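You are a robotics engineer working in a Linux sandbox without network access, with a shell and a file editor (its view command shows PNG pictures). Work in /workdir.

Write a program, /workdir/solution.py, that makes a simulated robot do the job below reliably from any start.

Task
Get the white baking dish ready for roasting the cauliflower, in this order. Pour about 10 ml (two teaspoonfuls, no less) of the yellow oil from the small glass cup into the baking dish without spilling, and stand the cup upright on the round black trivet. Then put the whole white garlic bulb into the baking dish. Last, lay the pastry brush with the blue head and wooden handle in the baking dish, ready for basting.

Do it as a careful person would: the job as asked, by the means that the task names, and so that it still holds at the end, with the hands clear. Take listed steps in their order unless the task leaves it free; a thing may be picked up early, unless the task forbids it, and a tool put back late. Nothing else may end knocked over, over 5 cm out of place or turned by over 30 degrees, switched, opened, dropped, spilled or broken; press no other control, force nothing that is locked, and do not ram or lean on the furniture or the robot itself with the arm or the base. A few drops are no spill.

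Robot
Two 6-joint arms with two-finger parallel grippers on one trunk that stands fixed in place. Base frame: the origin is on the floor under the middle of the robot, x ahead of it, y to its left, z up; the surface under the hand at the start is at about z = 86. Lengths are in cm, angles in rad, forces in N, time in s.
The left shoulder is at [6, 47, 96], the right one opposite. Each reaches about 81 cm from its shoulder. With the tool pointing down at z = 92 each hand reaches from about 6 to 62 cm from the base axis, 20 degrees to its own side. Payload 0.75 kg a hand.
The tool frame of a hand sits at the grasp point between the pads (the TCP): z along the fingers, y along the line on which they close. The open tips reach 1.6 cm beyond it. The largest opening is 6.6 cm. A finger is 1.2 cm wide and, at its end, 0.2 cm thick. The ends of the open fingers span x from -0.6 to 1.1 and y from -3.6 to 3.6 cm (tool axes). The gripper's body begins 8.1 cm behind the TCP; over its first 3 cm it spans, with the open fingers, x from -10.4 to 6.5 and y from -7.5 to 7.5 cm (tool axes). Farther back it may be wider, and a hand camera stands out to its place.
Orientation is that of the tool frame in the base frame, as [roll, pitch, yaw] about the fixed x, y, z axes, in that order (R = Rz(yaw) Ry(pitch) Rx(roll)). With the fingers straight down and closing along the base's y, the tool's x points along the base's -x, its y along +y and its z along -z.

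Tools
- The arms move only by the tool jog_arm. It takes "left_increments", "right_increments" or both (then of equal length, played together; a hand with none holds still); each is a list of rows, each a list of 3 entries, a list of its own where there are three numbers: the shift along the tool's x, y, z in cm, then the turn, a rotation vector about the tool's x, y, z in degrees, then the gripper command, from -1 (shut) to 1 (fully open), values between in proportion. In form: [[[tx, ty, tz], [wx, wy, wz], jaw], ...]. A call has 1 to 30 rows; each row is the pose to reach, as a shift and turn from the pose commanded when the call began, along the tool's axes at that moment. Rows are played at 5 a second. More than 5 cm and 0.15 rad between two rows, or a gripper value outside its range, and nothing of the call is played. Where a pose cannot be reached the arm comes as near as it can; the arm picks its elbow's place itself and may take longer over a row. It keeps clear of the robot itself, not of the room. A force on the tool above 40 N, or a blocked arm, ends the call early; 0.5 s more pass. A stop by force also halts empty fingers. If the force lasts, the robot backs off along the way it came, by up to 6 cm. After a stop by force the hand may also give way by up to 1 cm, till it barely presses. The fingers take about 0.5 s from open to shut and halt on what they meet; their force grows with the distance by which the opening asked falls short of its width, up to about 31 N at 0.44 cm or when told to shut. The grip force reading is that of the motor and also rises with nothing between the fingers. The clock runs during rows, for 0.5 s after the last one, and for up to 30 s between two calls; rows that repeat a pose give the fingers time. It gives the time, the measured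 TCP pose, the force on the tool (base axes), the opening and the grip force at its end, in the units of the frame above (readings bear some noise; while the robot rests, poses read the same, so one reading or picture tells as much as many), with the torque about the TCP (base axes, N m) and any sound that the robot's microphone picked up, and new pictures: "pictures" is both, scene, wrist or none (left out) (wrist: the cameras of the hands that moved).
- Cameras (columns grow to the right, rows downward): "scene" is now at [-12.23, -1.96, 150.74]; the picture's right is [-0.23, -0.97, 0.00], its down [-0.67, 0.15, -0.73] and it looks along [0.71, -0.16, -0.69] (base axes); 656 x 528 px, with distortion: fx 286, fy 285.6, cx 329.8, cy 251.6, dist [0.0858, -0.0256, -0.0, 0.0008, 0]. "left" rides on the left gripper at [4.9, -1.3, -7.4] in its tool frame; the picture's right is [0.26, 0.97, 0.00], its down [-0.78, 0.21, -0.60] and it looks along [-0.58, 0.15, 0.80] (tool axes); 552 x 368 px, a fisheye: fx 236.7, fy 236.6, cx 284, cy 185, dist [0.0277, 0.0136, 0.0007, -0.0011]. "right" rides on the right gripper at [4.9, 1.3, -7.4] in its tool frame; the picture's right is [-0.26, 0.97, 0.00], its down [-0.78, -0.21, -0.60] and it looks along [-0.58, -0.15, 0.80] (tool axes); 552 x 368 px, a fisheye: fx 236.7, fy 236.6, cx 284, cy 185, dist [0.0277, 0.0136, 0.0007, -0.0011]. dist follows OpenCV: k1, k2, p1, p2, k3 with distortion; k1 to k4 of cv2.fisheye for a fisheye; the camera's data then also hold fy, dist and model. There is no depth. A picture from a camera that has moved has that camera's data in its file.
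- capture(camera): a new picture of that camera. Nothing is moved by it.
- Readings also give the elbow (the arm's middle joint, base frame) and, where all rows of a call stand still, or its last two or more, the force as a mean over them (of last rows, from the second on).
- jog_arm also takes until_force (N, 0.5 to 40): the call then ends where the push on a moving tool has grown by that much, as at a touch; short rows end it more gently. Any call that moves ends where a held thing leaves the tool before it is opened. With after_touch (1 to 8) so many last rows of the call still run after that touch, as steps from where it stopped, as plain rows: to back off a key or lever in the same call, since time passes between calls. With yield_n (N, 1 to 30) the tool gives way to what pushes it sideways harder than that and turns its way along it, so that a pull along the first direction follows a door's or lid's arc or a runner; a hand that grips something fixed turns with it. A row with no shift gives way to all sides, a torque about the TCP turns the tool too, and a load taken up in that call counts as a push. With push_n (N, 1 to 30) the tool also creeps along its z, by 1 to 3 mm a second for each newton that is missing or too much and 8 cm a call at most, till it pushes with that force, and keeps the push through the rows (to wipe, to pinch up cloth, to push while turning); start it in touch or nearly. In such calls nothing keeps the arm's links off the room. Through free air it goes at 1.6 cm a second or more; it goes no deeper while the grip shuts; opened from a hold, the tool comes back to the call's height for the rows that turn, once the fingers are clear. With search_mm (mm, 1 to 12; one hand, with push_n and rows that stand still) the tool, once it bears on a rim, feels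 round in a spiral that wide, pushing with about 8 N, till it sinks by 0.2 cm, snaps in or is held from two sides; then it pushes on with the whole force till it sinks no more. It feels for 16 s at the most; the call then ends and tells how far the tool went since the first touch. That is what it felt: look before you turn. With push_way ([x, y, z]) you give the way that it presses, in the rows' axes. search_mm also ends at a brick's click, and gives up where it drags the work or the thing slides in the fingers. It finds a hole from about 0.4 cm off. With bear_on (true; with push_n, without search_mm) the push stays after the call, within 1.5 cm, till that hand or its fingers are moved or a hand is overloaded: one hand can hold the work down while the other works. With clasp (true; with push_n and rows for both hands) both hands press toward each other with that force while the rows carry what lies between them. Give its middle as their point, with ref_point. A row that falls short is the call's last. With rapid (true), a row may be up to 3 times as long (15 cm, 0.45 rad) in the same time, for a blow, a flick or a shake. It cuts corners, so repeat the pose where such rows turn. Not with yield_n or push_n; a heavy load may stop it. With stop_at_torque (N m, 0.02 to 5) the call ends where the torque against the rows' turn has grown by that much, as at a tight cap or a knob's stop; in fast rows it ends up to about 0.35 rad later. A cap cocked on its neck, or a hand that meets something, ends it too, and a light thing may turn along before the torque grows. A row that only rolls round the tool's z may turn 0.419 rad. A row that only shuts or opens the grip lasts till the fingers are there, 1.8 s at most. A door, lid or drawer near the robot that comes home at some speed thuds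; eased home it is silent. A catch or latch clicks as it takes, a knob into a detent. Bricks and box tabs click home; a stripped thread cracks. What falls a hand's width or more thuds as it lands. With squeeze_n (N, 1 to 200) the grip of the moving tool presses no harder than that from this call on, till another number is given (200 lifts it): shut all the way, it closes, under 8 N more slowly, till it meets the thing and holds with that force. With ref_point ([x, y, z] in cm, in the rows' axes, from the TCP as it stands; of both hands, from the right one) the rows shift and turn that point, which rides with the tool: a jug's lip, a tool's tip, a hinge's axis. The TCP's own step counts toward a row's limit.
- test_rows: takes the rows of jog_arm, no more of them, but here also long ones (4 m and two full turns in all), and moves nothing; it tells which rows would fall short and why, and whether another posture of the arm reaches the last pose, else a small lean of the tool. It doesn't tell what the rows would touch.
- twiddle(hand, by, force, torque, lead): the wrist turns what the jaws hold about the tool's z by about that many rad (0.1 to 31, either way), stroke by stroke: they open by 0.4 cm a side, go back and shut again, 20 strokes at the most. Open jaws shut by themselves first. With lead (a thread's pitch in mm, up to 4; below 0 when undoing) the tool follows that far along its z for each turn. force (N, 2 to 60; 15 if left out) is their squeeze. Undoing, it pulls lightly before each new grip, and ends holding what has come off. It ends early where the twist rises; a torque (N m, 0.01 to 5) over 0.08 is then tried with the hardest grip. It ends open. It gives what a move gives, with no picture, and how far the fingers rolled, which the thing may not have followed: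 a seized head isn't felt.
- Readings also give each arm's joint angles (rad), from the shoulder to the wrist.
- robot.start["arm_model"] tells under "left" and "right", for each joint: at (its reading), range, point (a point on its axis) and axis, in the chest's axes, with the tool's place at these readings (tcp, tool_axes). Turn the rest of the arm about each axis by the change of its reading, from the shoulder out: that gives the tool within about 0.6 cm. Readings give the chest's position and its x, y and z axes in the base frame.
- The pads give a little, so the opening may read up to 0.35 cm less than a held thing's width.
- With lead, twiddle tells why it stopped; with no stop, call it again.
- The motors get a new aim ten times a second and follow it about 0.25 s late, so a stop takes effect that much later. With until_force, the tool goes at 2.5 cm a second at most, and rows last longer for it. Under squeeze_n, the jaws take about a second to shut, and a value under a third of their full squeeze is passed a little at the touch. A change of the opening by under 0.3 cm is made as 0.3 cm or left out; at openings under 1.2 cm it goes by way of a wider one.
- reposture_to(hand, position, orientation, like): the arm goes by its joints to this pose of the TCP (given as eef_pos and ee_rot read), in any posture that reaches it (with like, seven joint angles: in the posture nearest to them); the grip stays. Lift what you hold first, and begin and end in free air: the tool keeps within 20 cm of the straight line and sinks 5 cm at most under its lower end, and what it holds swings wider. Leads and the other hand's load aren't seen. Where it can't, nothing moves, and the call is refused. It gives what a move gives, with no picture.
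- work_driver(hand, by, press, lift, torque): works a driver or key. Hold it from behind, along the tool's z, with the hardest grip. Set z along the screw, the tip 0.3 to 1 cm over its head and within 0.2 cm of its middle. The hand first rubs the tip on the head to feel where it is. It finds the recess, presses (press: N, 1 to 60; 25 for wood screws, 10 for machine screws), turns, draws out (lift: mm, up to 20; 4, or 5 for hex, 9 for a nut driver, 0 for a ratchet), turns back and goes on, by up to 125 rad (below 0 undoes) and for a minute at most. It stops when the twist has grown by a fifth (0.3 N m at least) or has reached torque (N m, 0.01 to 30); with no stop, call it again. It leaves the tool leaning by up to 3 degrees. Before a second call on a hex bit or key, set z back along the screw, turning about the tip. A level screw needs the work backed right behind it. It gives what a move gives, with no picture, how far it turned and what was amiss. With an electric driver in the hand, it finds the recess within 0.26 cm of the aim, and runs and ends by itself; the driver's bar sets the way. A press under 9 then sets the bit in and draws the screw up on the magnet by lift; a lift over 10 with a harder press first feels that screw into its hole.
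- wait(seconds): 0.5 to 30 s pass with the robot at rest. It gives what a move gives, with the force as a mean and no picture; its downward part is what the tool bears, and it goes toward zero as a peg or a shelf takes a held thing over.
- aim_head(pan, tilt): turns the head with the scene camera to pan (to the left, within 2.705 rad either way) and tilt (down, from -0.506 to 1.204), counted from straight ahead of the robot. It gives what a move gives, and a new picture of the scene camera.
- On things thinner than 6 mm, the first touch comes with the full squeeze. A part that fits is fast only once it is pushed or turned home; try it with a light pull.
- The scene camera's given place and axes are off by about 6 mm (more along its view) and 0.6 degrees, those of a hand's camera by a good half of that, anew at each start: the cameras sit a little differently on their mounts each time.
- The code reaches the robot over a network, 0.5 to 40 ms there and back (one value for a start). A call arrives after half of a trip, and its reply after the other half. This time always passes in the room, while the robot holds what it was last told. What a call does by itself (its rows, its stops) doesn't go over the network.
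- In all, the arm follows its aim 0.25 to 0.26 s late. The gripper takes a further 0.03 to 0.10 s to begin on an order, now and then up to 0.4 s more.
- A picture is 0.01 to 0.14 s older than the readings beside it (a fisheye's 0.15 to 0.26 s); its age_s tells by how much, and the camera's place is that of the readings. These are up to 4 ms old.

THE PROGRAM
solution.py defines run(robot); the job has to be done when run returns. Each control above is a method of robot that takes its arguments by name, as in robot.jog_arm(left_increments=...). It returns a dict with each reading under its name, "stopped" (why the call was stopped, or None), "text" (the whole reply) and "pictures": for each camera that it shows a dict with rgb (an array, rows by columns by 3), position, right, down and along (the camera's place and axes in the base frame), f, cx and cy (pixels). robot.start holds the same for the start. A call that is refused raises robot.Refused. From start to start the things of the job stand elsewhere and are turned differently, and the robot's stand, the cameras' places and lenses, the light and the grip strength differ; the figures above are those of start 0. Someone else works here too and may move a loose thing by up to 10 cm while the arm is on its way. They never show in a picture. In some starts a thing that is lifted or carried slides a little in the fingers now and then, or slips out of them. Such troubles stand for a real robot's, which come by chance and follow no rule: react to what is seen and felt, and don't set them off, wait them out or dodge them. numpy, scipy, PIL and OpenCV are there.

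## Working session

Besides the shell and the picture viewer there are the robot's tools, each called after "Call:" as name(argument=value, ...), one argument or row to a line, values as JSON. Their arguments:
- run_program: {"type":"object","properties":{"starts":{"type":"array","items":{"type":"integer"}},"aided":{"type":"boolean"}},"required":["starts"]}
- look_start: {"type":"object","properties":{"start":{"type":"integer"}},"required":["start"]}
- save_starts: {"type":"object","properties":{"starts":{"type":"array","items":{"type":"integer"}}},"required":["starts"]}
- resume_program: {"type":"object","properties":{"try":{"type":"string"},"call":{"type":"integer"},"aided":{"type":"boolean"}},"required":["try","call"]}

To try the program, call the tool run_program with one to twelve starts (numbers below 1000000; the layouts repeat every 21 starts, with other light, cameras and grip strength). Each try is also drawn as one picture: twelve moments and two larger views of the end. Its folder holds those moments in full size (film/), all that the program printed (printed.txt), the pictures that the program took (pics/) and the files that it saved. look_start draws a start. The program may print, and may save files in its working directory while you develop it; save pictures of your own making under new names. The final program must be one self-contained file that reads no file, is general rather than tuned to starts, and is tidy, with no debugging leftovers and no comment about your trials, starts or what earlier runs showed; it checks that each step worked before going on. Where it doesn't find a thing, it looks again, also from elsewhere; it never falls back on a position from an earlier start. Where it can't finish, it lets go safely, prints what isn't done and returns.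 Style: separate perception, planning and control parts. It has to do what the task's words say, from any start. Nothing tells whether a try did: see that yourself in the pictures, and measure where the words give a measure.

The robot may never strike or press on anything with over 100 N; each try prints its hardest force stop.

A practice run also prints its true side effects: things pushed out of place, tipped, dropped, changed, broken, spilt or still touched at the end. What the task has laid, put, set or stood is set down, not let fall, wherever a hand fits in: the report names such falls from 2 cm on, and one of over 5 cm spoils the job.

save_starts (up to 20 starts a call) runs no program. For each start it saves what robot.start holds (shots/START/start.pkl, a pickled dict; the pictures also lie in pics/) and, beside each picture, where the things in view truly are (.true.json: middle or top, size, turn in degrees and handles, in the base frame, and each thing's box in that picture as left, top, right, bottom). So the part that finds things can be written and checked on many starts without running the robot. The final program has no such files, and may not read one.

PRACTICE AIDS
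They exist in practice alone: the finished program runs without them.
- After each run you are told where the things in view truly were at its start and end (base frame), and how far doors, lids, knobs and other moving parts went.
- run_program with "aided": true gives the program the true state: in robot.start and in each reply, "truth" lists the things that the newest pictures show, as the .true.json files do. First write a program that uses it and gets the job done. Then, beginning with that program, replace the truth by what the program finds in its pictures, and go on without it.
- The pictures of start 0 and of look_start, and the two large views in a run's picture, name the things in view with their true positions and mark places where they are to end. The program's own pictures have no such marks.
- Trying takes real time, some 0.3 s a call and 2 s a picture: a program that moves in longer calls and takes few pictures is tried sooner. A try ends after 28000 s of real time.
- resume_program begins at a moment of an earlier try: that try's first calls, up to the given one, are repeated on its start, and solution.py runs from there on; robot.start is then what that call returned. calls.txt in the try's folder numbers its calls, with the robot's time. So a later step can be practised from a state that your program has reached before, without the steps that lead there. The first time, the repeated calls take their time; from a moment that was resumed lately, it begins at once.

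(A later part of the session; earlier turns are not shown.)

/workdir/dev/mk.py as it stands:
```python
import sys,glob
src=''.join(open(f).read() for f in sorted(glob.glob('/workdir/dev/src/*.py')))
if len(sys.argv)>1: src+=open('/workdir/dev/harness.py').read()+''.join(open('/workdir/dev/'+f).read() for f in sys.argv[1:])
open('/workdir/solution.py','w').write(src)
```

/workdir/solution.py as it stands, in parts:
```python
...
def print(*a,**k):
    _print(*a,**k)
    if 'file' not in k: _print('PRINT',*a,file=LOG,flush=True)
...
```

```bash
cd /workdir/dev; cat src/c_finders.py
```

```text
# ======================================================================================
# Perception: the things of the job
# ======================================================================================

def climb(score, start, steps, rounds=5, width=2):
    """The numbers near the start with the best score, searched on ever finer lattices, and that score."""
    best, steps = np.array(start, float), np.array(steps, float)
    lattice = np.array(list(product(range(-width, width + 1), repeat=len(best))))
    for _ in range(rounds):
        candidates = best + lattice * steps
        scores = score(candidates)
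        best, steps = candidates[scores.argmax()], steps * (0.5 if width > 1 else 0.7)
    return best, float(scores.max())


def scatter(score, usual, rounds=8, count=3000):
    """The change from zero with the best score, searched at random; changes beyond the usual ones count for less."""
    chance, usual = np.random.default_rng(0), np.array(usual, float)
    best, spread = np.zeros((1, len(usual))), usual
    for _ in range(rounds):
        parents = best[chance.integers(len(best), size=count)]
        changes = np.r_[best, parents + spread * chance.normal(size=parents.shape)]
        scores = score(changes) - 0.006 * ((changes / usual) ** 2).sum(1)
        best, spread = changes[np.argsort(-scores)[:40]], spread * 0.6
    return best[0], float(scores.max())


def laid_out(points, placings):
    """Points of a thing's own frame for each of many placings (x, y, yaw) on the table."""
    axes = rotation(np.radians(placings[:, 2:3]) * UP)
    return np.einsum("nij,pj->npi", axes, points) + at_height(placings[:, None], 0.0)


def contrast(camera, image, inner, outer, full):
    """For each row of point pairs: how clearly the image is higher at the inner ones, from -1 to 1."""
    step = camera.sample(image, inner, np.nan) - camera.sample(image, outer, np.nan)
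    return np.tanh(np.nan_to_num(step) / full).mean(1)


def ring_kernel(inner, outer, cell):
    span = np.arange(-math.ceil(outer / cell), math.ceil(outer / cell) + 1) * cell
    radius = np.hypot(span[:, None], span[None])
    kernel = ((radius >= inner) & (radius <= outer)).astype(np.float32)
    return kernel / kernel.sum()


def ring_mean(image, inner, outer, cell):
    return cv2.filter2D(image.astype(np.float32), -1, ring_kernel(inner, outer, cell), borderType=cv2.BORDER_CONSTANT)


def edges(seen, faint):
    """The direction of a top view's slope, as a complex number, and how clear it is, from 0 to 1."""
    down, across = np.nan_to_num(np.gradient(blurred(seen, 0.8)))
    return np.exp(1j * np.arctan2(down, across)), 1 - faint ** 2 / (down ** 2 + across ** 2 + faint ** 2)


def peaks(score, grid, floor, spacing):
    """Places on the table where the score is highest nearby and above the floor, the best first."""
    size = 2 * round(spacing / grid.cell) + 1
    cells = np.argwhere((score >= cv2.dilate(score, np.ones((size, size), np.uint8))) & (score > floor))
    return grid.to_table(cells[np.argsort(-score[tuple(cells.T)])])


def search_grid(near, reach, cell):
    return Grid(TABLE_X, TABLE_Y, cell) if near is None else Grid.around(near, reach, cell)


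def rounded_outline(half_size, radius, z):
    """Points round a rectangle with round corners, and the outward direction at each."""
    far = circle(20.0, 72)[:, :2]
    for _ in range(8):
        core = np.clip(far, radius - half_size, half_size - radius)
        outward = (far - core) / np.linalg.norm(far - core, axis=1, keepdims=True)
        edge = core + radius * outward
        far = far * ((np.linalg.norm(edge, axis=1) + 0.05) / np.linalg.norm(far, axis=1))[:, None]
    return at_height(edge, z), at_height(outward, 0.0)


def dish_score(camera):
    """A function that tells how well placings of the dish fit the picture, judged that deep beside its outline."""
    handles = np.array([[DISH_HALF_SPAN[0] * end, y, DISH_RIM_Z - 0.3] for end in (1, -1) for y in range(-4, 5)])
    parts = (rounded_outline(DISH_HALF_SIZE, DISH_CORNER_RADIUS, DISH_RIM_Z),
             rounded_outline(DISH_HALF_SIZE - 1.3, DISH_CORNER_RADIUS - 0.7, TABLE_Z + 0.7),
             (handles, np.sign(handles) * [1, 0, 0]))
    points, outward = (np.concatenate(part) for part in zip(*parts))
    whiteness = np.clip(camera.bright, 0.15, 0.55)
    wood = (np.abs(camera.bright) < 0.25).astype(np.float32)

    def score(placings, depth=0.6):
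        inner, outer = (laid_out(points + way * depth * outward, placings) for way in (-1, 1))
        return contrast(camera, whiteness, inner, outer, 0.4) - camera.sample(wood, inner).mean(1)

    return score


def best_dish_placing(score, middle, reach):
    fits, shifts = [], list(product(np.arange(-reach, reach + 0.1, 1.5), repeat=2))
    for yaws in (range(0, 60, 10), range(60, 120, 10), range(120, 180, 10)):
        placings = np.array([[*(middle[:2] + shift), yaw] for shift in shifts for yaw in yaws])
        fits.append(climb(score, placings[score(placings, 1.5).argmax()], [0.7, 0.7, 4]))
    return max(fits, key=lambda fit: fit[1])


def find_dish(camera):
    """The pose of the dish's foot (x along its length) in a picture from far off, or None."""
    grid = search_grid(None, 0, 0.5)
    fullness = ring_mean(camera.sample(camera.bright, grid.points(DISH_RIM_Z - 1)) > 0.4, 0, 12, grid.cell)
    if fullness.max() < 0.4:
        return None
    placing, quality = best_dish_placing(dish_score(camera), peaks(fullness, grid, 0.39, 10)[0], 7.5)
    return lying_at(placing, placing[2]) if quality > 0.1 else None


def dish_has_moved(camera, dish):
    """Whether what shows of the dish beside the arm fits another place clearly better than the known one."""
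    score = dish_score(camera)
    here = climb(score, [*dish.position[:2], bearing(dish.axes[:, 0])], [0.25, 0.25, 1.2], rounds=3)[1]
    return best_dish_placing(score, dish.position, 10.5)[1] > here + 0.06


def find_trivet(camera):
    """The middle of the trivet's top, known by its dark round edge and its bars, or None."""
    grid = search_grid(None, 0, 0.25)
    way, clarity = edges(camera.sample(camera.bright, grid.points(TABLE_Z + 0.9), np.nan), 0.03)
    ring = ring_kernel(TRIVET_RADIUS, TRIVET_RADIUS + 0.6, grid.cell)
    span = np.arange(len(ring)) - len(ring) // 2
    outward = -np.exp(-1j * np.arctan2(span[:, None], span[None]))
    edge = np.mean([fftconvolve(clarity * way ** k, ring * outward ** k, "same").real for k in (1, 2, 3, 4)], 0)
    bars = np.abs(fftconvolve(clarity * way ** 2, ring_kernel(0, TRIVET_RADIUS - 1.5, grid.cell), "same"))
    found = peaks(0.7 * edge + 0.3 * bars, grid, 0.36, 8)
    return at_height(found[0], TRIVET_TOP_Z) if len(found) else None


def oil_map(camera, grid):
    """How much each place looks like the oil in a glass: olive, and no brighter than the wood."""
    points = grid.points(TABLE_Z + 1.5)
    bright, warm, green = (camera.sample(image, points) for image in (camera.bright, camera.warm, camera.green))
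    green, warm = (ring_mean(image, 0, 2.2, grid.cell) - ring_mean(image, 5, 7, grid.cell) for image in (green, warm))
    plain = ring_mean(np.abs(bright - ring_mean(bright, 5, 7, grid.cell)) < 0.3, 0, 2.2, grid.cell)
    return np.tanh(green / 0.04) * plain * np.clip(0.6 + warm / 0.15, 0.3, 1.0)


def beside_dish(camera, dish, points):
    """Whether points lie neither in the dish nor behind it."""
    return inside_dish(dish, [points, camera.crossing(points, DISH_RIM_Z)], DISH_HALF_SPAN).max(0) < -0.5


def guess_cup_places(camera, dish):
    """Places where the oil cup may stand, from a picture taken far off, the likeliest first."""
    grid = search_grid(None, 0, 0.4)
    score = oil_map(camera, grid) * beside_dish(camera, dish, grid.points(TABLE_Z + 1.5))
    return at_height(peaks(score, grid, 0.2, 4), TABLE_Z)


def rim_image(camera):
    """High along thin greenish lines, such as the bead of the cup's rim."""
    green = np.log(camera.rgb + 20) @ GREEN_AXIS
    ridge = np.tanh((blurred(green, 1.8) - blurred(green, 6)) / 0.015)
    return ridge * (blurred(camera.rgb.mean(2), 1.5) > 45)


def find_cup(camera, near, floor_z=TABLE_Z):
    """The pose of the standing cup's rim in a close picture, or None."""
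    grid, ridge = search_grid(near, 18, 0.12), rim_image(camera)
    rim_z, rim = floor_z + CUP_RIM_HEIGHT, circle(CUP_RIM_RADIUS, 72)
    score = ring_mean(camera.sample(ridge, grid.points(rim_z)), CUP_RIM_RADIUS - 0.15, CUP_RIM_RADIUS + 0.15, grid.cell)
    for place in peaks(score, grid, 0.2, 3)[:3]:
        middle, quality = climb(lambda c: camera.sample(ridge, c[:, None] + rim).mean(1),
                                at_height(place, rim_z), [0.2, 0.2, 0.1], rounds=4, width=4)
        contents = camera.sample(camera.bright, (middle - 2.8 * UP + circle(1.5, 24))[None])
        if quality > 0.35 and np.median(contents) < 0.45:
            return Pose(middle, np.eye(3))
    return None


def find_held_cup(camera, expected):
    """The pose of the held cup's rim, which may have swung about its pinched wall or slid; None if not seen."""
    ridge, eye = rim_image(camera) * (camera.yellow < 0.3), expected.inverse().place(camera.pose.position)
    rim, pinch = circle(CUP_RIM_RADIUS, 72), np.array([0, CUP_RIM_RADIUS, -1.0])

    def swings(changes):
        return rotation(np.radians(changes[:, :3] * [1, 1, 0]))

    def score(changes):
        axes = swings(changes)
        points = np.einsum("nij,pj->npi", axes, rim - pinch) + pinch + changes[:, None, 2:]
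        seen_from_above = ((eye - points[:, 0]) * axes[:, :, 2]).sum(1) > 1.0
        pixels = camera.project(expected.place(points))
        lengths = np.clip(np.linalg.norm(pixels - np.roll(pixels, 1, 1), axis=-1), 1e-3, 25)
        return seen_from_above * np.average(camera.sample(ridge, expected.place(points)), 1, lengths)

    change, quality = scatter(score, [6, 12, 0.6, 0.3, 0.4])
    swing = swings(change[None])[0]
    return expected @ Pose(pinch + change[2:] - swing @ pinch, swing) if quality > 0.18 else None


def measure_puddle(camera, spot, cup):
    """The volume (ml) of the puddle near the spot; None if the cup and the hands hide too much of the place."""
    yellow = np.where(camera.black | camera.covered(cup.place(cup_surface(0.5))), np.nan, camera.yellow)
    ring, surface = circle(1.0, 72), DISH_FLOOR_Z + OIL_FILM / 2
    around = camera.sample(yellow, (at_height(spot, surface) + 5 * ring)[None], np.nan)
    if np.isfinite(around).mean() < 0.3:
        return None
    yellow = np.clip(yellow - np.clip(np.nanpercentile(around, 20), -0.1, 0.1), 0.03, 0.3)

    def score(circles):
        middles, radii = at_height(circles[:, None], surface), circles[:, 2, None, None]
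        return contrast(camera, yellow, middles + ring * (radii - 0.3), middles + ring * (radii + 0.3), 0.2)

    circles = np.array([[*(spot[:2] + shift), radius] for shift in product(np.arange(-2, 2.1, 0.25), repeat=2)
                        for radius in np.arange(1.0, 7.0, 0.2)])
    (*middle, radius), quality = climb(score, circles[score(circles).argmax()], [0.12, 0.12, 0.1])
    radii = np.arange(radius / 2, radius + 1.5, 0.04)
    rays = camera.sample(yellow, at_height(middle, surface) + ring[:, None] * radii[:, None], np.nan)
    steps = np.nan_to_num(rays[:, :-8] - rays[:, 8:])
    edge = radii[4 + steps.argmax(1)][steps.max(1) > 0.08]
    return math.pi * float(np.median(edge)) ** 2 * OIL_FILM if quality > 0.2 and len(edge) > 8 else 0.0


def guess_garlic_places(camera, dish, near=None, faintest=0.25):
    """Places of small white round things beside the dish, the one with the most garlic-like tint first."""
    grid, middle = search_grid(near, 16, 0.25), (GARLIC_WAIST + 0.3) * UP
    points = grid.points(TABLE_Z) + middle
    white = np.clip(camera.sample(camera.bright, points), 0.1, 0.7)
    score = ring_mean(white, 0, GARLIC_RADIUS - 0.3, grid.cell) - ring_mean(white, 3.4, 4.4, grid.cell)
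    places = at_height(peaks(blurred(score, 1) * beside_dish(camera, dish, points), grid, faintest, 3), TABLE_Z)
    tint, disc = camera.warm - 3 * camera.green, np.r_[circle(0.7, 16), circle(1.4, 16)] + middle
    return sorted(places, key=lambda place: -np.median(camera.sample(tint, (place + disc)[None])))


def find_garlic(camera, near, dish):
    """The garlic's pose in a close picture from above, or None. It is round and, unlike a heap of salt, smooth."""
    edge, grain = circle(1.0, 54), np.abs(blurred(camera.bright, 0.7) - blurred(camera.bright, 2.5))

    def score(places):
        waists = at_height(places, TABLE_Z + GARLIC_WAIST)[:, None]
        return contrast(camera, camera.bright, waists + edge * (GARLIC_RADIUS - 0.35),
                        waists + edge * (GARLIC_RADIUS + 0.05), 0.5)

    for guess in guess_garlic_places(camera, dish, near, faintest=0.1):
        place, quality = climb(score, guess[:2], [0.2, 0.2], rounds=3, width=5)
        skin = at_height(place, TABLE_Z + GARLIC_WAIST) + np.array([0.6, 1.0, 1.4, 1.8])[:, None, None] * edge
        if quality - 8 * np.median(camera.sample(grain, skin)) > 0.38:
            return lying_at(place, 0)
    return None


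def find_garlic_in_dish(camera, dish):
    """Its place, or None. White on white, it shows as a cluster of edges that run every way."""
    grid = Grid.around(dish.position, 14, 0.2)
    points = grid.points(DISH_FLOOR_Z + 0.7)
    way, clarity = edges(camera.sample(np.log(camera.rgb[..., 0] + 8), points), 0.02)
    clarity *= camera.sample(eroded((camera.yellow < 0.2) & ~camera.black, 5), points)
    clarity *= inside_dish(dish, camera.crossing(points, DISH_RIM_Z)) > 1.2
    disc = ring_kernel(0, GARLIC_RADIUS, grid.cell)
    aligned = np.abs(fftconvolve(clarity * way ** 2, disc, "same"))
    found = peaks(fftconvolve(clarity, disc, "same") - aligned, grid, 0.37, 5)
    return at_height(found[0], DISH_FLOOR_Z) if len(found) else None


def find_brush(camera, near=None, floor_z=TABLE_Z, expected=None):
    """The pose of the brush's middle on its floor (x toward the blue head), or None.

    The search starts from blue patches, and from where the head is expected, which may be outside the picture.
    """
    grid, z = search_grid(near, 24, 0.3), floor_z + 0.7 * BRUSH_THICKNESS
    half, neck = BRUSH_LENGTH / 2, BRUSH_LENGTH / 2 - BRUSH_HEAD_LENGTH
    warm = blurred(camera.warm, 0.8)
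    handle, head = np.linspace(0.8 - half, neck - 0.3, 24), np.linspace(neck + 0.3, half - 0.6, 10)
    pairs = [([x, 0.45 * side, z], [x, 1.45 * side, z]) for x in handle for side in (1, -1)]
    pairs += [([x, 2.3 * side, z], [x, 1.3 * side, z]) for x in head for side in (1, -1)]
    pairs += [([neck - 0.4, y, z], [neck + 0.4, y, z]) for y in np.linspace(-0.7, 0.7, 10)]
    pairs += [([0.4 - half, y, z], [-0.4 - half, y, z]) for y in np.linspace(-0.45, 0.45, 6)]
    warmer, colder = np.array(pairs).transpose(1, 0, 2)

    def score(placings):
        return contrast(camera, warm, laid_out(warmer, placings), laid_out(colder, placings), 0.4)

    heads = list(peaks(ring_mean(camera.sample(warm, grid.points(z)) < -0.3, 0, 3, grid.cell), grid, 0.15, 4)[:4])
    if expected is not None:
        heads.append(expected.place([(neck + half) / 2, 0, 0])[:2])
    fits = []
    for blue in heads:
        placings = np.array([[*(blue - back * heading(yaw)[:2] + side * heading(yaw + 90)[:2]), yaw]
                             for yaw in range(0, 360, 4) for back in range(4, 11) for side in (-0.5, 0, 0.5)])
        fits.append(climb(score, placings[score(placings).argmax()], [0.4, 0.4, 2]))
    placing, quality = max(fits, key=lambda fit: fit[1], default=(None, 0))
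    return lying_at(placing, placing[2], floor_z) if quality > 0.3 else None


def find_brush_in_dish(camera, dish):
    """Its pose, if its middle lies well within the dish's rim; else None."""
    brush = find_brush(camera, dish.position, DISH_FLOOR_Z)
    return brush if brush is not None and inside_dish(dish, brush.position) > 1.5 else None
```

```bash
cd /workdir; grep -h "PRINT Setback" runs/03[06-9]_*/log.txt runs/04[23]_*/log.txt | cut -c1-70 | sort | uniq -c; grep -l "dish_has_moved s True" runs/03[06-9]_*/log.txt runs/04[23]_*/log.txt; cd dev; python mk.py; python -m pyflakes ../solution.py; python - <<'E'
import re,ast
s=open('/workdir/solution.py').read(); t=ast.parse(s)
names=set()
for n in ast.walk(t):
    if isinstance(n,(ast.FunctionDef,ast.ClassDef)): names.add(n.name)
    if isinstance(n,ast.Name) and isinstance(n.ctx,ast.Store): names.add(n.id)
    if isinstance(n,ast.Attribute) and isinstance(n.ctx,ast.Store): names.add(n.attr)
    if isinstance(n,ast.arg): names.add(n.arg)
print([n for n in names if len(re.findall(r'\b'+n+r'\b',s))<2], max(map(len,s.split('\n'))), s.count('\n'))
E
```

```text
     14 PRINT Setback: the brush is no longer where it was.
      1 PRINT Setback: the cup is no longer where it was.
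      2 PRINT Setback: the garlic is no longer where it was.
      5 PRINT Setback: the left hand lost what it held.
      9 PRINT Setback: the right arm cannot reach [ 78. -26.  99.].
      4 PRINT Setback: the right arm was stopped: stopped in row 3 (right hand
      1 PRINT Setback: the right hand missed its grip.
runs/030_start66/log.txt
runs/036_start77/log.txt
runs/038_start1022/log.txt
runs/039_start2007/log.txt
runs/042_start2051/log.txt
runs/042_start2072/log.txt
runs/043_start2093/log.txt
runs/043_start2114/log.txt
runs/043_start2156/log.txt
['__matmul__'] 120 1637
python3.13: No module named pyflakes
```

```bash
cd /workdir; for r in 043_start2093 043_start2114 043_start2156 039_start2007 030_start66; do echo == $r; grep -n "dish_has_moved s True" -B4 -A9 runs/$r/log.txt | cut -c1-130; done; grep -h "dish_has_moved" runs/04[23]*/log.txt | awk '{print $3,$4}' | sort | uniq -c
```

```text
== 043_start2093
144-#160 t254.1 l [38.4 20.5 87.9] err [ 0.1  0.  -0. ] [0. 0. 1.] q [ 2.  -0.   0.6  0. ] w 3.8 
145-    take 2.06 30.6
146-#162 t260.0 l [38.4 20.5 95.3] err [-0.1  0.1 -0.3] [1. 0. 0.] q [ 1.9 -0.   0.8  0. ] w 2.06 
147-#163 t264.2 l [38.9 -6.1 95.8] err [-0.1  0.  -0.2] [ 0.  0. -0.] q [ 0.9 -0.1  1.1 -0.5] w 2.06 
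148:    dish_has_moved s True q0.13 0.4s | true None 
149-#165 t268.8 l [38.3 20.6 95. ] err [ 0.  -0.2 -0.1] [ 0.  0. -0.] q [ 1.9 -0.   0.8  0.1] w 2.06 
150-    find_dish s [43.78 -5.35 86.  ] yaw 92 tilt 0.0 q0.25 0.2s | true None 
151-#167 t273.3 l [39.  -6.1 95.8] err [-0.  -0.1  0. ] [ 0.  0. -0.] q [ 0.9 -0.1  1.1 -0.5] w 2.06 
152-#168 t275.9 l [39.  -6.1 89.8] err [-0.   0.1  0. ] [ 1. -0. -1.] q [ 1.  -0.1  0.9 -0.5] w 2.06 
153-#169 t277.8 l [39.  -6.1 88.4] err [-0.  -0.   0.3] [-0. -0. -0.] q [ 1.1 -0.1  0.9 -0.5] w 2.06 
154-#171 t282.5 l [39.2 -6.1 97.2] err [ 0.1 -0.1  0.3] [-0. -0. -0.] q [ 0.9 -0.1  1.1 -0.5] w 2.96 
155-#172 t287.3 l [ 33.9  49.5 112. ] err [ 0.1 -0.2 -0.3] [-1. -0. -0.] q [ 1.6  0.   1.7 -0. ] w 2.96 
156-    find_dish s [43.77 -5.38 86.  ] yaw 92 tilt 0.0 q0.21 0.3s | true None 
157-    find_brush s [39.1  -5.22 86.6 ] yaw -86 tilt 0.0 q0.61 0.2s | true None 
== 043_start2114
127-#145 t235.7 l [38.5 20.5 87.9] err [-0.1 -0.1  0.1] [ 0.  0. -0.] q [ 2.  -0.   0.6  0. ] w 3.81 
128-    take 2.07 32.5
129-#147 t240.9 l [38.5 20.3 95.4] err [ 0.  -0.1 -0. ] [ 0. -0.  0.] q [ 1.9 -0.   0.8  0. ] w 2.07 
130-#148 t245.1 l [38.8 -6.1 95.9] err [ 0.1 -0.1 -0.2] [0. 0. 0.] q [ 0.9 -0.1  1.1 -0.6] w 2.07 
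131:    dish_has_moved s True q0.15 0.4s | true None 
132-#150 t249.6 l [38.5 20.3 95.4] err [ 0.1 -0.1 -0.1] [-0.  0.  0.] q [ 1.9 -0.   0.8  0. ] w 2.07 
133-    find_dish s [43.86 -5.26 86.  ] yaw 92 tilt 0.0 q0.25 0.2s | true None 
134-#152 t254.1 l [38.8 -6.1 95.9] err [0.2 0.1 0.1] [ 0. -0. -0.] q [ 0.9 -0.1  1.1 -0.6] w 2.01 
135-#153 t256.6 l [38.8 -6.1 89.9] err [ 0.  -0.1  0.3] [-0. -0. -0.] q [ 1.  -0.1  0.9 -0.5] w 2.01 
136-#154 t258.5 l [38.8 -6.1 88.5] err [ 0.  -0.1  0.3] [-0. -0. -0.] q [ 1.1 -0.1  0.9 -0.5] w 2.01 
137-#156 t262.9 l [39.  -6.1 97.3] err [ 0.  -0.2  0.1] [-0. -0. -0.] q [ 0.9 -0.1  1.1 -0.5] w 2.94 
138-#157 t267.6 l [ 33.9  49.4 112. ] err [-0.1 -0.2 -0.3] [-0. -0.  0.] q [1.6 0.  1.7 0. ] w 2.94 
139-    find_dish s [43.73 -5.46 86.  ] yaw 93 tilt 0.0 q0.22 0.2s | true None 
140-    find_brush s [39.03 -5.59 86.6 ] yaw -88 tilt 0.0 q0.69 0.1s | true None 
== 043_start2156
131-#150 t240.8 l [38.4 20.6 87.9] err [0.1 0.  0. ] [0. 0. 0.] q [ 2.  -0.   0.6  0. ] w 3.81 
132-    take 2.07 25.5
133-#152 t245.8 l [38.5 20.6 95.3] err [-0.   0.1 -0.1] [ 0.  0. -0.] q [ 1.9 -0.   0.8  0. ] w 2.02 
134-#153 t250.0 l [39.1 -6.  95.8] err [ 0.1  0.1 -0.2] [ 0.  0. -0.] q [ 0.9 -0.1  1.1 -0.5] w 2.02 
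135:    dish_has_moved s True q0.14 0.3s | true None 
136-#155 t254.5 l [38.5 20.7 95.1] err [-0.1 -0.2 -0.2] [-0.  0. -0.] q [ 1.9 -0.   0.8  0. ] w 1.96 
137-    find_dish s [43.81 -5.24 86.  ] yaw 92 tilt 0.0 q0.24 0.2s | true None 
138-#157 t259.0 l [39.  -6.1 95.8] err [-0.1  0.  -0.2] [ 0. -0.  0.] q [ 0.9 -0.1  1.1 -0.5] w 1.96 
139-#158 t261.3 l [39.  -6.1 89.8] err [-0.   0.1 -0.2] [ 1. -0.  0.] q [ 1.  -0.1  0.9 -0.5] w 1.96 
140-#159 t263.2 l [39.  -6.1 88.4] err [ 0.1 -0.   0.2] [ 0. -0.  0.] q [ 1.1 -0.1  0.9 -0.5] w 1.96 
141-#161 t267.7 l [39.5 -6.1 97.2] err [ 0. -0.  0.] [-0.  0. -0.] q [ 0.9 -0.1  1.1 -0.5] w 3.02 
142-#162 t272.4 l [ 33.9  49.4 112. ] err [-0.1 -0.3 -0.2] [-1.  0. -1.] q [ 1.6  0.   1.8 -0. ] w 3.02 
143-    find_dish s [43.61 -5.88 86.  ] yaw 88 tilt 0.0 q0.18 0.2s | true None 
144-    find_brush s [39.44 -5.7  86.6 ] yaw -88 tilt 0.0 q0.68 0.1s | true None 
== 039_start2007
126-    take 2.16 32.1
127-#146 t238.8 l [45.9 22.7 95.3] err [-0.3  0.1  0.1] [-0.  0.  0.] q [ 1.5  0.4  1.2 -1.4] w 2.16 
128-#147 t243.2 l [38.5 -5.5 95.8] err [0.1 0.  0.5] [-0. -1.  0.] q [ 1.  -0.   1.1 -0.6] w 2.16 
129-#148 t244.5 l [38.5 -5.5 95.8] err [-0.   0.1  0. ] [ 0. -0.  0.] q [ 1.  -0.   1.1 -0.6] w 2.16 
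130:    dish_has_moved s True q0.13 0.4s | true None 
131-#150 t249.3 l [45.6 22.8 95.4] err [-0.2 -0.1 -0. ] [-0.  0. -0.] q [ 1.5  0.4  1.2 -1.5] w 2.16 
132-    find_dish s [43.55 -4.57 86.  ] yaw 88 tilt 0.0 q0.18 0.3s | true None 
133-#152 t254.0 l [38.4 -5.5 95.8] err [-0.  -0.   0.1] [ 0. -0.  0.] q [ 1.  -0.   1.1 -0.6] w 2.16 
134-#153 t256.6 l [38.4 -5.5 89.8] err [ 0.1 -0.2  0.2] [-0. -1. -0.] q [ 1.1 -0.   0.9 -0.6] w 2.16 
135-#154 t258.5 l [38.4 -5.5 88.4] err [ 0.  -0.1  0.4] [-0. -1. -0.] q [ 1.1 -0.   0.9 -0.6] w 2.16 
136-#156 t264.6 l [38.4 -5.6 97.3] err [ 0.  -0.   0.4] [-0. -0.  0.] q [ 0.9 -0.   1.1 -0.6] w 2.85 
137-#157 t269.3 l [ 33.9  49.4 112. ] err [ 0.2  0.  -0.5] [-1.  1. -0.] q [ 1.6  0.   1.8 -0. ] w 2.85 
138-    find_dish s [43.33 -4.77 86.  ] yaw 87 tilt 0.0 q0.16 0.5s | true None 
139-    find_brush s [38.87 -4.2  86.6 ] yaw -95 tilt 0.0 q0.65 0.2s | true None 
== 030_start66
144-#163 t252.0 l [46.1 27.3 87.7] err [-0.2 -0.5 -0. ] [-0.  0. -1.] q [1.6 0.  1.1 0.9] w 3.78 
145-    take 2.13 31.4
146-#165 t257.1 l [45.9 26.9 95.1] err [ 0.  -0.1  0.5] [-0. -1. -0.] q [ 1.5 -0.   1.3  0.9] w 2.13 
147-#166 t262.2 l [33.   0.  95.6] err [0.1 0.  0.2] [ 0. -1.  0.] q [ 0.9 -0.1  1.5 -0.4] w 2.13 
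148:    dish_has_moved s True q0.15 0.3s | true None 
149-#168 t267.7 l [45.9 26.9 95.6] err [-0.1  0.1  0. ] [-0. -0.  0.] q [1.5 0.  1.3 0.9] w 2.13 
150-    find_dish s [38.   -1.09 86.  ] yaw 93 tilt 0.0 q0.26 0.2s | true None 
151-#170 t273.2 l [33.1  0.  95.6] err [0.1 0.  0.2] [ 0. -0. -0.] q [ 0.9 -0.1  1.5 -0.4] w 2.13 
152-#171 t275.7 l [33.1  0.  89.6] err [ 0.  -0.1  0.2] [ 0. -0.  0.] q [ 1.1 -0.1  1.3 -0.4] w 2.13 
153-#172 t277.7 l [33.1  0.  88.2] err [0.1 0.  0.1] [ 0. -1. -0.] q [ 1.1 -0.1  1.3 -0.4] w 2.13 
154-#174 t283.3 l [33.3  0.1 96.9] err [0.1 0.1 0.4] [-0. -0. -0.] q [ 0.9 -0.1  1.5 -0.4] w 3.0 
155-#175 t287.7 l [ 33.9  49.4 112. ] err [ 0.3  0.3 -0.4] [-1.  1. -0.] q [ 1.6  0.   1.7 -0. ] w 3.0 
156-    find_dish s [37.83 -1.05 86.  ] yaw 94 tilt 0.0 q0.24 0.2s | true None 
157-    find_brush s [33.26 -1.28 86.6 ] yaw 94 tilt 0.0 q0.74 0.0s | true None 
      1 False q0.11
      4 False q0.12
      2 False q0.13
      1 False q0.14
      4 False q0.17
      5 False q0.18
      2 False q0.19
      3 False q0.20
      1 False q0.21
      5 False q0.23
      6 False q0.24
      3 False q0.25
      3 False q0.26
      5 False q0.27
      6 False q0.28
     10 False q0.29
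      4 False q0.30
      1 False q0.32
      1 False q0.35
      1 True q0.11
      1 True q0.13
      1 True q0.14
      2 True q0.15
```

Call:
run_program(
  starts=[310002,310003,310004,310005,310006,310007,310008,310009,310010,310011,310012,310013],
)

```text
start 310002: the program ran to its end; ended at 269 s after 157 calls; force stops 0; side effects: none; picture: runs/044_start310002/film.png
truly, at the start (base frame, cm): glass oil cup middle [78.0, -29.3, 88.2], turned 175.0 degrees; baking dish middle [35.4, -1.8, 88.7], turned -171.0 degrees; trivet middle [35.0, -48.8, 86.9], turned 35.0 degrees; garlic bulb middle [34.1, -29.1, 88.6], turned 96.0 degrees; pastry brush middle [46.0, 23.8, 86.6], turned -42.0 degrees; seasoning dish middle [58.2, -26.8, 87.2], turned -91.0 degrees; pepper dish middle [58.8, -14.8, 87.2], turned -90.0 degrees; salt dish middle [59.0, -4.0, 87.2], turned -91.0 degrees
truly, at the end (base frame, cm): glass oil cup middle [35.4, -48.9, 90.0], turned -138.0 degrees; baking dish middle [35.4, -1.8, 88.7], turned -171.0 degrees; trivet middle [35.0, -48.8, 86.9], turned 35.0 degrees; garlic bulb middle [29.7, -6.0, 89.2], turned 125.0 degrees; pastry brush middle [34.3, 3.1, 87.2], turned 8.0 degrees; hot plate dial middle [59.4, 50.5, 89.2], turned to -0.0 degrees (shut 0.0, open -240.0); teaspoon middle [57.5, -63.0, 86.7], turned -86.0 degrees; steel pot middle [73.5, 53.5, 99.9], turned -90.0 degrees; hot plate middle [73.4, 53.5, 89.7], turned -90.0 degrees
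truly, parts that move: hot plate dial turns from 0 (shut) to -240 (open) degrees: -0 at the start, -0 to -0 on the way, -0 at the end
Poured about 13.3 ml.
Done.

start 310003: the program ran to its end; ended at 267 s after 164 calls; force stops 0; side effects: none; picture: runs/044_start310003/film.png
truly, at the start (base frame, cm): glass oil cup middle [75.5, -28.5, 88.2], turned 64.0 degrees; baking dish middle [38.0, -6.0, 88.7], turned -90.0 degrees; trivet middle [54.5, -41.7, 86.9], turned 79.0 degrees; garlic bulb middle [38.2, -35.6, 88.6], turned -128.0 degrees; pastry brush middle [40.0, 20.0, 86.6], turned -10.0 degrees; seasoning dish middle [58.2, -26.8, 87.2], turned -91.0 degrees; salt dish middle [59.0, -4.0, 87.2], turned -91.0 degrees; pepper dish middle [58.8, -14.8, 87.2], turned -90.0 degrees
truly, at the end (base frame, cm): glass oil cup middle [55.0, -41.7, 90.0], turned 69.0 degrees; baking dish middle [38.0, -6.0, 88.7], turned -90.0 degrees; trivet middle [54.5, -41.7, 86.9], turned 79.0 degrees; garlic bulb middle [41.0, -11.8, 89.2], turned -102.0 degrees; pastry brush middle [33.3, -5.5, 87.2], turned -91.0 degrees; hot plate dial middle [59.4, 50.5, 89.2], turned to -0.0 degrees (shut 0.0, open -240.0); teaspoon middle [57.5, -63.0, 86.7], turned -86.0 degrees; steel pot middle [73.5, 53.5, 99.9], turned -90.0 degrees
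truly, parts that move: hot plate dial turns from 0 (shut) to -240 (open) degrees: -0 at the start, -0 to -0 on the way, -0 at the end
Poured about 11.4 ml.
Done.

start 310004: the program ran to its end; ended at 259 s after 160 calls; force stops 0; side effects: none; picture: runs/044_start310004/film.png
truly, at the start (base frame, cm): glass oil cup middle [73.3, -22.0, 88.2], turned -168.0 degrees; baking dish middle [33.3, -1.5, 88.7], turned -101.0 degrees; trivet middle [39.5, -45.3, 86.9], turned -45.0 degrees; garlic bulb middle [37.6, -23.1, 88.6], turned -83.0 degrees; pastry brush middle [39.5, 22.9, 86.6], turned -163.0 degrees; hot plate dial middle [59.4, 55.5, 89.2], turned to -0.0 degrees (shut 0.0, open -240.0); seasoning dish middle [58.2, -21.8, 87.2], turned -91.0 degrees; steel pot middle [73.5, 58.5, 99.9], turned -90.0 degrees; pepper dish middle [58.8, -9.8, 87.2], turned -90.0 degrees; hot plate middle [73.4, 58.5, 89.7], turned -90.0 degrees
truly, at the end (base frame, cm): glass oil cup middle [39.9, -45.5, 90.0], turned 128.0 degrees; baking dish middle [33.3, -1.5, 88.7], turned -101.0 degrees; trivet middle [39.5, -45.3, 86.9], turned -45.0 degrees; garlic bulb middle [35.1, -8.2, 89.2], turned -81.0 degrees; pastry brush middle [28.7, -1.1, 87.2], turned 80.0 degrees; hot plate dial middle [59.4, 55.5, 89.2], turned to -0.0 degrees (shut 0.0, open -240.0); teaspoon middle [57.5, -58.0, 86.7], turned -86.0 degrees; steel pot middle [73.5, 58.5, 99.9], turned -90.0 degrees; whisk middle [68.0, -71.5, 88.3], turned 2.0 degrees
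truly, parts that move: hot plate dial turns from 0 (shut) to -240 (open) degrees: -0 at the start, -0 to -0 on the way, -0 at the end
Poured about 11.7 ml.
Done.

start 310005: the program ran to its end; ended at 267 s after 157 calls; force stops 0; side effects: none; picture: runs/044_start310005/film.png
truly, at the start (base frame, cm): glass oil cup middle [73.1, -24.3, 88.2], turned -148.0 degrees; baking dish middle [37.9, -0.7, 88.7], turned -86.0 degrees; trivet middle [54.7, -42.9, 86.9], turned -177.0 degrees; garlic bulb middle [38.2, -35.4, 88.6], turned 175.0 degrees; pastry brush middle [46.8, 27.6, 86.6], turned -155.0 degrees; salt dish middle [59.0, -4.0, 87.2], turned -91.0 degrees; pepper dish middle [58.8, -14.8, 87.2], turned -90.0 degrees; teaspoon middle [57.5, -63.0, 86.7], turned -86.0 degrees
truly, at the end (base frame, cm): glass oil cup middle [55.0, -43.4, 90.0], turned -145.0 degrees; baking dish middle [37.9, -0.7, 88.7], turned -86.0 degrees; trivet middle [54.7, -42.9, 86.9], turned -177.0 degrees; garlic bulb middle [41.5, -6.9, 89.2], turned -157.0 degrees; pastry brush middle [33.3, -1.4, 87.2], turned 95.0 degrees; hot plate dial middle [59.4, 50.5, 89.2], turned to -0.0 degrees (shut 0.0, open -240.0); teaspoon middle [57.5, -63.0, 86.7], turned -86.0 degrees; steel pot middle [73.5, 53.5, 99.9], turned -90.0 degrees; hot plate middle [73.4, 53.5, 89.7], turned -90.0 degrees
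truly, parts that move: hot plate dial turns from 0 (shut) to -240 (open) degrees: -0 at the start, -0 to -0 on the way, -0 at the end
Poured about 12.2 ml.
Done.

start 310006: the program ran to its end; ended at 301 s after 176 calls; force stops 0; side effects: none; picture: runs/044_start310006/film.png
truly, at the start (base frame, cm): glass oil cup middle [74.1, -18.3, 88.2], turned 172.0 degrees; baking dish middle [35.5, 10.4, 88.7], turned -174.0 degrees; trivet middle [36.5, -36.1, 86.9], turned 33.0 degrees; garlic bulb middle [35.8, -16.8, 88.6], turned -123.0 degrees; pastry brush middle [47.6, 36.7, 86.6], turned 139.0 degrees; seasoning dish middle [58.2, -16.9, 87.2], turned -91.0 degrees; pepper dish middle [58.8, -4.8, 87.2], turned -90.0 degrees; salt dish middle [59.0, 6.0, 87.2], turned -91.0 degrees
truly, at the end (base frame, cm): glass oil cup middle [36.7, -36.1, 90.0], turned 121.0 degrees; baking dish middle [35.5, 10.4, 88.7], turned -174.0 degrees; trivet middle [36.5, -36.1, 86.9], turned 33.0 degrees; garlic bulb middle [30.4, 6.4, 89.2], turned -105.0 degrees; pastry brush middle [34.8, 14.3, 87.2], turned 8.0 degrees; teaspoon middle [57.5, -53.0, 86.7], turned -86.0 degrees; hot plate dial middle [59.4, 60.5, 89.2], turned to -0.0 degrees (shut 0.0, open -240.0); whisk middle [68.0, -66.5, 88.3], turned 2.0 degrees; steel pot middle [73.5, 63.5, 99.9], turned -90.0 degrees
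truly, parts that move: hot plate dial turns from 0 (shut) to -240 (open) degrees: -0 at the start, -0 to -0 on the way, -0 at the end
Poured about 12.1 ml.
Setback: the brush is no longer where it was.
Done.

start 310007: the program ran to its end; ended at 271 s after 159 calls; force stops 0; side effects: none; picture: runs/044_start310007/film.png
truly, at the start (base frame, cm): glass oil cup middle [74.3, -26.7, 88.2], turned -59.0 degrees; baking dish middle [37.1, -2.6, 88.7], turned 113.0 degrees; trivet middle [52.2, -40.7, 86.9], turned 179.0 degrees; garlic bulb middle [38.7, -27.6, 88.6], turned 3.0 degrees; pastry brush middle [43.2, 28.6, 86.6], turned 128.0 degrees; salt dish middle [59.0, -4.0, 87.2], turned -91.0 degrees; pepper dish middle [58.8, -14.8, 87.2], turned -90.0 degrees; teaspoon middle [57.5, -63.0, 86.7], turned -86.0 degrees
truly, at the end (base frame, cm): glass oil cup middle [52.8, -40.9, 90.0], turned -49.0 degrees; baking dish middle [37.1, -2.6, 88.7], turned 113.0 degrees; trivet middle [52.2, -40.7, 86.9], turned 179.0 degrees; garlic bulb middle [38.1, 4.1, 89.2], turned 29.0 degrees; pastry brush middle [32.6, -4.4, 87.2], turned 113.0 degrees; hot plate dial middle [59.4, 50.5, 89.2], turned to -0.0 degrees (shut 0.0, open -240.0); teaspoon middle [57.5, -63.0, 86.7], turned -86.0 degrees; steel pot middle [73.5, 53.5, 99.9], turned -90.0 degrees
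truly, parts that move: hot plate dial turns from 0 (shut) to -240 (open) degrees: -0 at the start, -0 to -0 on the way, -0 at the end
Poured about 12.9 ml.
Done.

start 310008: the program ran to its end; ended at 281 s after 170 calls; force stops 0; side effects: none; picture: runs/044_start310008/film.png
truly, at the start (base frame, cm): glass oil cup middle [77.2, -23.5, 88.2], turned 100.0 degrees; baking dish middle [35.4, -1.2, 88.7], turned 0.0 degrees; trivet middle [32.6, -44.8, 86.9], turned 13.0 degrees; garlic bulb middle [32.0, -21.3, 88.6], turned -163.0 degrees; pastry brush middle [30.7, 30.9, 86.6], turned 6.0 degrees; hot plate dial middle [59.4, 55.5, 89.2], turned to -0.0 degrees (shut 0.0, open -240.0); steel pot middle [73.5, 58.5, 99.9], turned -90.0 degrees; seasoning dish middle [58.2, -21.8, 87.2], turned -91.0 degrees; pepper dish middle [58.8, -9.8, 87.2], turned -90.0 degrees; hot plate middle [73.4, 58.5, 89.7], turned -90.0 degrees
truly, at the end (base frame, cm): glass oil cup middle [32.9, -44.6, 90.0], turned 156.0 degrees; baking dish middle [35.4, -1.2, 88.7], turned 0.0 degrees; trivet middle [32.6, -44.8, 86.9], turned 13.0 degrees; garlic bulb middle [29.2, -5.1, 89.2], turned -147.0 degrees; pastry brush middle [34.7, 3.2, 87.2], turned 0.0 degrees; hot plate dial middle [59.4, 55.5, 89.2], turned to -0.0 degrees (shut 0.0, open -240.0); teaspoon middle [57.5, -58.0, 86.7], turned -86.0 degrees; steel pot middle [73.5, 58.5, 99.9], turned -90.0 degrees; whisk middle [68.0, -71.5, 88.3], turned 2.0 degrees
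truly, parts that move: hot plate dial turns from 0 (shut) to -240 (open) degrees: -0 at the start, -0 to -0 on the way, -0 at the end
Poured about 11.2 ml.
Done.

start 310009: the program ran to its end; ended at 259 s after 158 calls; force stops 0; side effects: none; picture: runs/044_start310009/film.png
truly, at the start (base frame, cm): glass oil cup middle [69.8, -26.6, 88.2], turned 34.0 degrees; baking dish middle [35.4, -9.8, 88.7], turned 1.0 degrees; trivet middle [34.8, -50.0, 86.9], turned -5.0 degrees; garlic bulb middle [38.6, -29.1, 88.6], turned 160.0 degrees; pastry brush middle [46.4, 23.7, 86.6], turned 20.0 degrees; hot plate dial middle [59.4, 50.5, 89.2], turned to -0.0 degrees (shut 0.0, open -240.0); steel pot middle [73.5, 53.5, 99.9], turned -90.0 degrees; seasoning dish middle [58.2, -26.8, 87.2], turned -91.0 degrees; pepper dish middle [58.8, -14.8, 87.2], turned -90.0 degrees; hot plate middle [73.4, 53.5, 89.7], turned -90.0 degrees; salt dish middle [59.0, -4.0, 87.2], turned -91.0 degrees
truly, at the end (base frame, cm): glass oil cup middle [35.0, -50.3, 90.0], turned -15.0 degrees; baking dish middle [35.4, -9.7, 88.7], turned 1.0 degrees; trivet middle [34.8, -50.0, 86.9], turned -4.0 degrees; garlic bulb middle [29.3, -12.9, 89.2], turned -175.0 degrees; pastry brush middle [35.1, -5.4, 87.2], turned 4.0 degrees; hot plate dial middle [59.4, 50.5, 89.2], turned to -0.0 degrees (shut 0.0, open -240.0); teaspoon middle [57.5, -63.0, 86.7], turned -86.0 degrees; steel pot middle [73.5, 53.5, 99.9], turned -90.0 degrees; hot plate middle [73.4, 53.5, 89.7], turned -90.0 degrees
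truly, parts that move: hot plate dial turns from 0 (shut) to -240 (open) degrees: -0 at the start, -0 to -0 on the way, -0 at the end
Poured about 12.6 ml.
Done.

start 310010: the program ran to its end; ended at 264 s after 164 calls; force stops 0; side effects: none; picture: runs/044_start310010/film.png
truly, at the start (base frame, cm): glass oil cup middle [72.7, -23.3, 88.2], turned -14.0 degrees; baking dish middle [34.9, -8.9, 88.7], turned 174.0 degrees; trivet middle [41.8, -47.2, 86.9], turned -14.0 degrees; garlic bulb middle [33.6, -28.2, 88.6], turned 72.0 degrees; pastry brush middle [43.1, 18.0, 86.6], turned 161.0 degrees; hot plate dial middle [59.4, 50.5, 89.2], turned to -0.0 degrees (shut 0.0, open -240.0); seasoning dish middle [58.2, -26.8, 87.2], turned -91.0 degrees; pepper dish middle [58.8, -14.8, 87.2], turned -90.0 degrees
truly, at the end (base frame, cm): glass oil cup middle [42.1, -46.8, 90.0], turned -62.0 degrees; baking dish middle [34.9, -8.9, 88.7], turned 174.0 degrees; trivet middle [41.8, -47.2, 86.9], turned -14.0 degrees; garlic bulb middle [28.4, -11.4, 89.2], turned 96.0 degrees; pastry brush middle [35.1, -3.8, 87.2], turned 173.0 degrees; hot plate dial middle [59.4, 50.5, 89.2], turned to -0.0 degrees (shut 0.0, open -240.0); teaspoon middle [57.5, -63.0, 86.7], turned -86.0 degrees; steel pot middle [73.5, 53.5, 99.9], turned -90.0 degrees
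truly, parts that move: hot plate dial turns from 0 (shut) to -240 (open) degrees: -0 at the start, -0 to -0 on the way, -0 at the end
Poured about 11.1 ml.
Done.

start 310011: the program ran to its end; ended at 269 s after 167 calls; force stops 0; side effects: none; picture: runs/044_start310011/film.png
truly, at the start (base frame, cm): glass oil cup middle [78.8, -28.2, 88.2], turned 127.0 degrees; baking dish middle [36.2, -12.8, 88.7], turned 174.0 degrees; trivet middle [41.0, -50.5, 86.9], turned -9.0 degrees; garlic bulb middle [34.5, -30.3, 88.6], turned -168.0 degrees; pastry brush middle [34.5, 28.2, 86.6], turned -82.0 degrees; hot plate dial middle [59.4, 50.5, 89.2], turned to -0.0 degrees (shut 0.0, open -240.0); seasoning dish middle [58.2, -26.8, 87.2], turned -91.0 degrees; steel pot middle [73.5, 53.5, 99.9], turned -90.0 degrees; teaspoon middle [57.5, -63.0, 86.7], turned -86.0 degrees; hot plate middle [73.4, 53.5, 89.7], turned -90.0 degrees; pepper dish middle [58.8, -14.8, 87.2], turned -90.0 degrees
truly, at the end (base frame, cm): glass oil cup middle [41.4, -50.4, 90.0], turned 149.0 degrees; baking dish middle [36.2, -12.7, 88.7], turned 174.0 degrees; trivet middle [41.0, -50.5, 86.9], turned -9.0 degrees; garlic bulb middle [30.1, -15.4, 89.2], turned -146.0 degrees; pastry brush middle [36.5, -8.3, 87.2], turned 175.0 degrees; hot plate dial middle [59.4, 50.5, 89.2], turned to -0.0 degrees (shut 0.0, open -240.0); teaspoon middle [57.5, -63.0, 86.7], turned -86.0 degrees; steel pot middle [73.5, 53.5, 99.9], turned -90.0 degrees
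truly, parts that move: hot plate dial turns from 0 (shut) to -240 (open) degrees: -0 at the start, -0 to -0 on the way, -0 at the end
Poured about 11.1 ml.
Done.

start 310012: the program ran to its end; ended at 275 s after 163 calls; force stops 0; side effects: none; picture: runs/044_start310012/film.png
truly, at the start (base frame, cm): glass oil cup middle [68.8, -24.1, 88.2], turned 179.0 degrees; baking dish middle [34.5, 4.5, 88.7], turned -2.0 degrees; trivet middle [42.1, -39.1, 86.9], turned 171.0 degrees; garlic bulb middle [30.7, -15.1, 88.6], turned -101.0 degrees; pastry brush middle [40.2, 30.0, 86.6], turned 159.0 degrees; salt dish middle [59.0, 1.0, 87.2], turned -91.0 degrees; pepper dish middle [58.8, -9.8, 87.2], turned -90.0 degrees; teaspoon middle [57.5, -58.0, 86.7], turned -86.0 degrees
truly, at the end (base frame, cm): glass oil cup middle [42.8, -39.3, 90.0], turned 179.0 degrees; baking dish middle [34.5, 4.5, 88.7], turned -2.0 degrees; trivet middle [42.1, -39.1, 86.9], turned 171.0 degrees; garlic bulb middle [28.6, 1.3, 89.2], turned -87.0 degrees; pastry brush middle [34.9, 8.6, 87.2], turned -2.0 degrees; hot plate dial middle [59.4, 55.5, 89.2], turned to -0.0 degrees (shut 0.0, open -240.0); teaspoon middle [57.5, -58.0, 86.7], turned -86.0 degrees; steel pot middle [73.5, 58.5, 99.9], turned -90.0 degrees; whisk middle [68.0, -71.5, 88.3], turned 2.0 degrees
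truly, parts that move: hot plate dial turns from 0 (shut) to -240 (open) degrees: -0 at the start, -0 to -0 on the way, -0 at the end
Poured about 12.8 ml.
Done.

start 310013: the program ran to its end; ended at 293 s after 161 calls; force stops 0; side effects: none; picture: runs/044_start310013/film.png
truly, at the start (base frame, cm): glass oil cup middle [68.4, -10.6, 88.2], turned -23.0 degrees; baking dish middle [40.8, 11.9, 88.7], turned -89.0 degrees; trivet middle [38.9, -30.5, 86.9], turned -87.0 degrees; garlic bulb middle [30.7, -11.4, 88.6], turned 26.0 degrees; pastry brush middle [36.7, 36.1, 86.6], turned 2.0 degrees; teaspoon middle [57.5, -48.0, 86.7], turned -86.0 degrees; salt dish middle [59.0, 11.0, 87.2], turned -91.0 degrees
truly, at the end (base frame, cm): glass oil cup middle [39.3, -30.6, 90.0], turned -27.0 degrees; baking dish middle [40.8, 11.9, 88.7], turned -89.0 degrees; trivet middle [38.9, -30.5, 86.9], turned -87.0 degrees; garlic bulb middle [37.7, 6.0, 89.2], turned 30.0 degrees; pastry brush middle [45.1, 11.1, 87.2], turned 92.0 degrees; teaspoon middle [57.5, -48.0, 86.7], turned -86.0 degrees; hot plate dial middle [59.4, 65.5, 89.2], turned to -0.0 degrees (shut 0.0, open -240.0); whisk middle [68.0, -61.5, 88.3], turned 2.0 degrees
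truly, parts that move: hot plate dial turns from 0 (shut) to -240 (open) degrees: -0 at the start, -0 to -0 on the way, -0 at the end
Poured about 11.2 ml.
Done.
```

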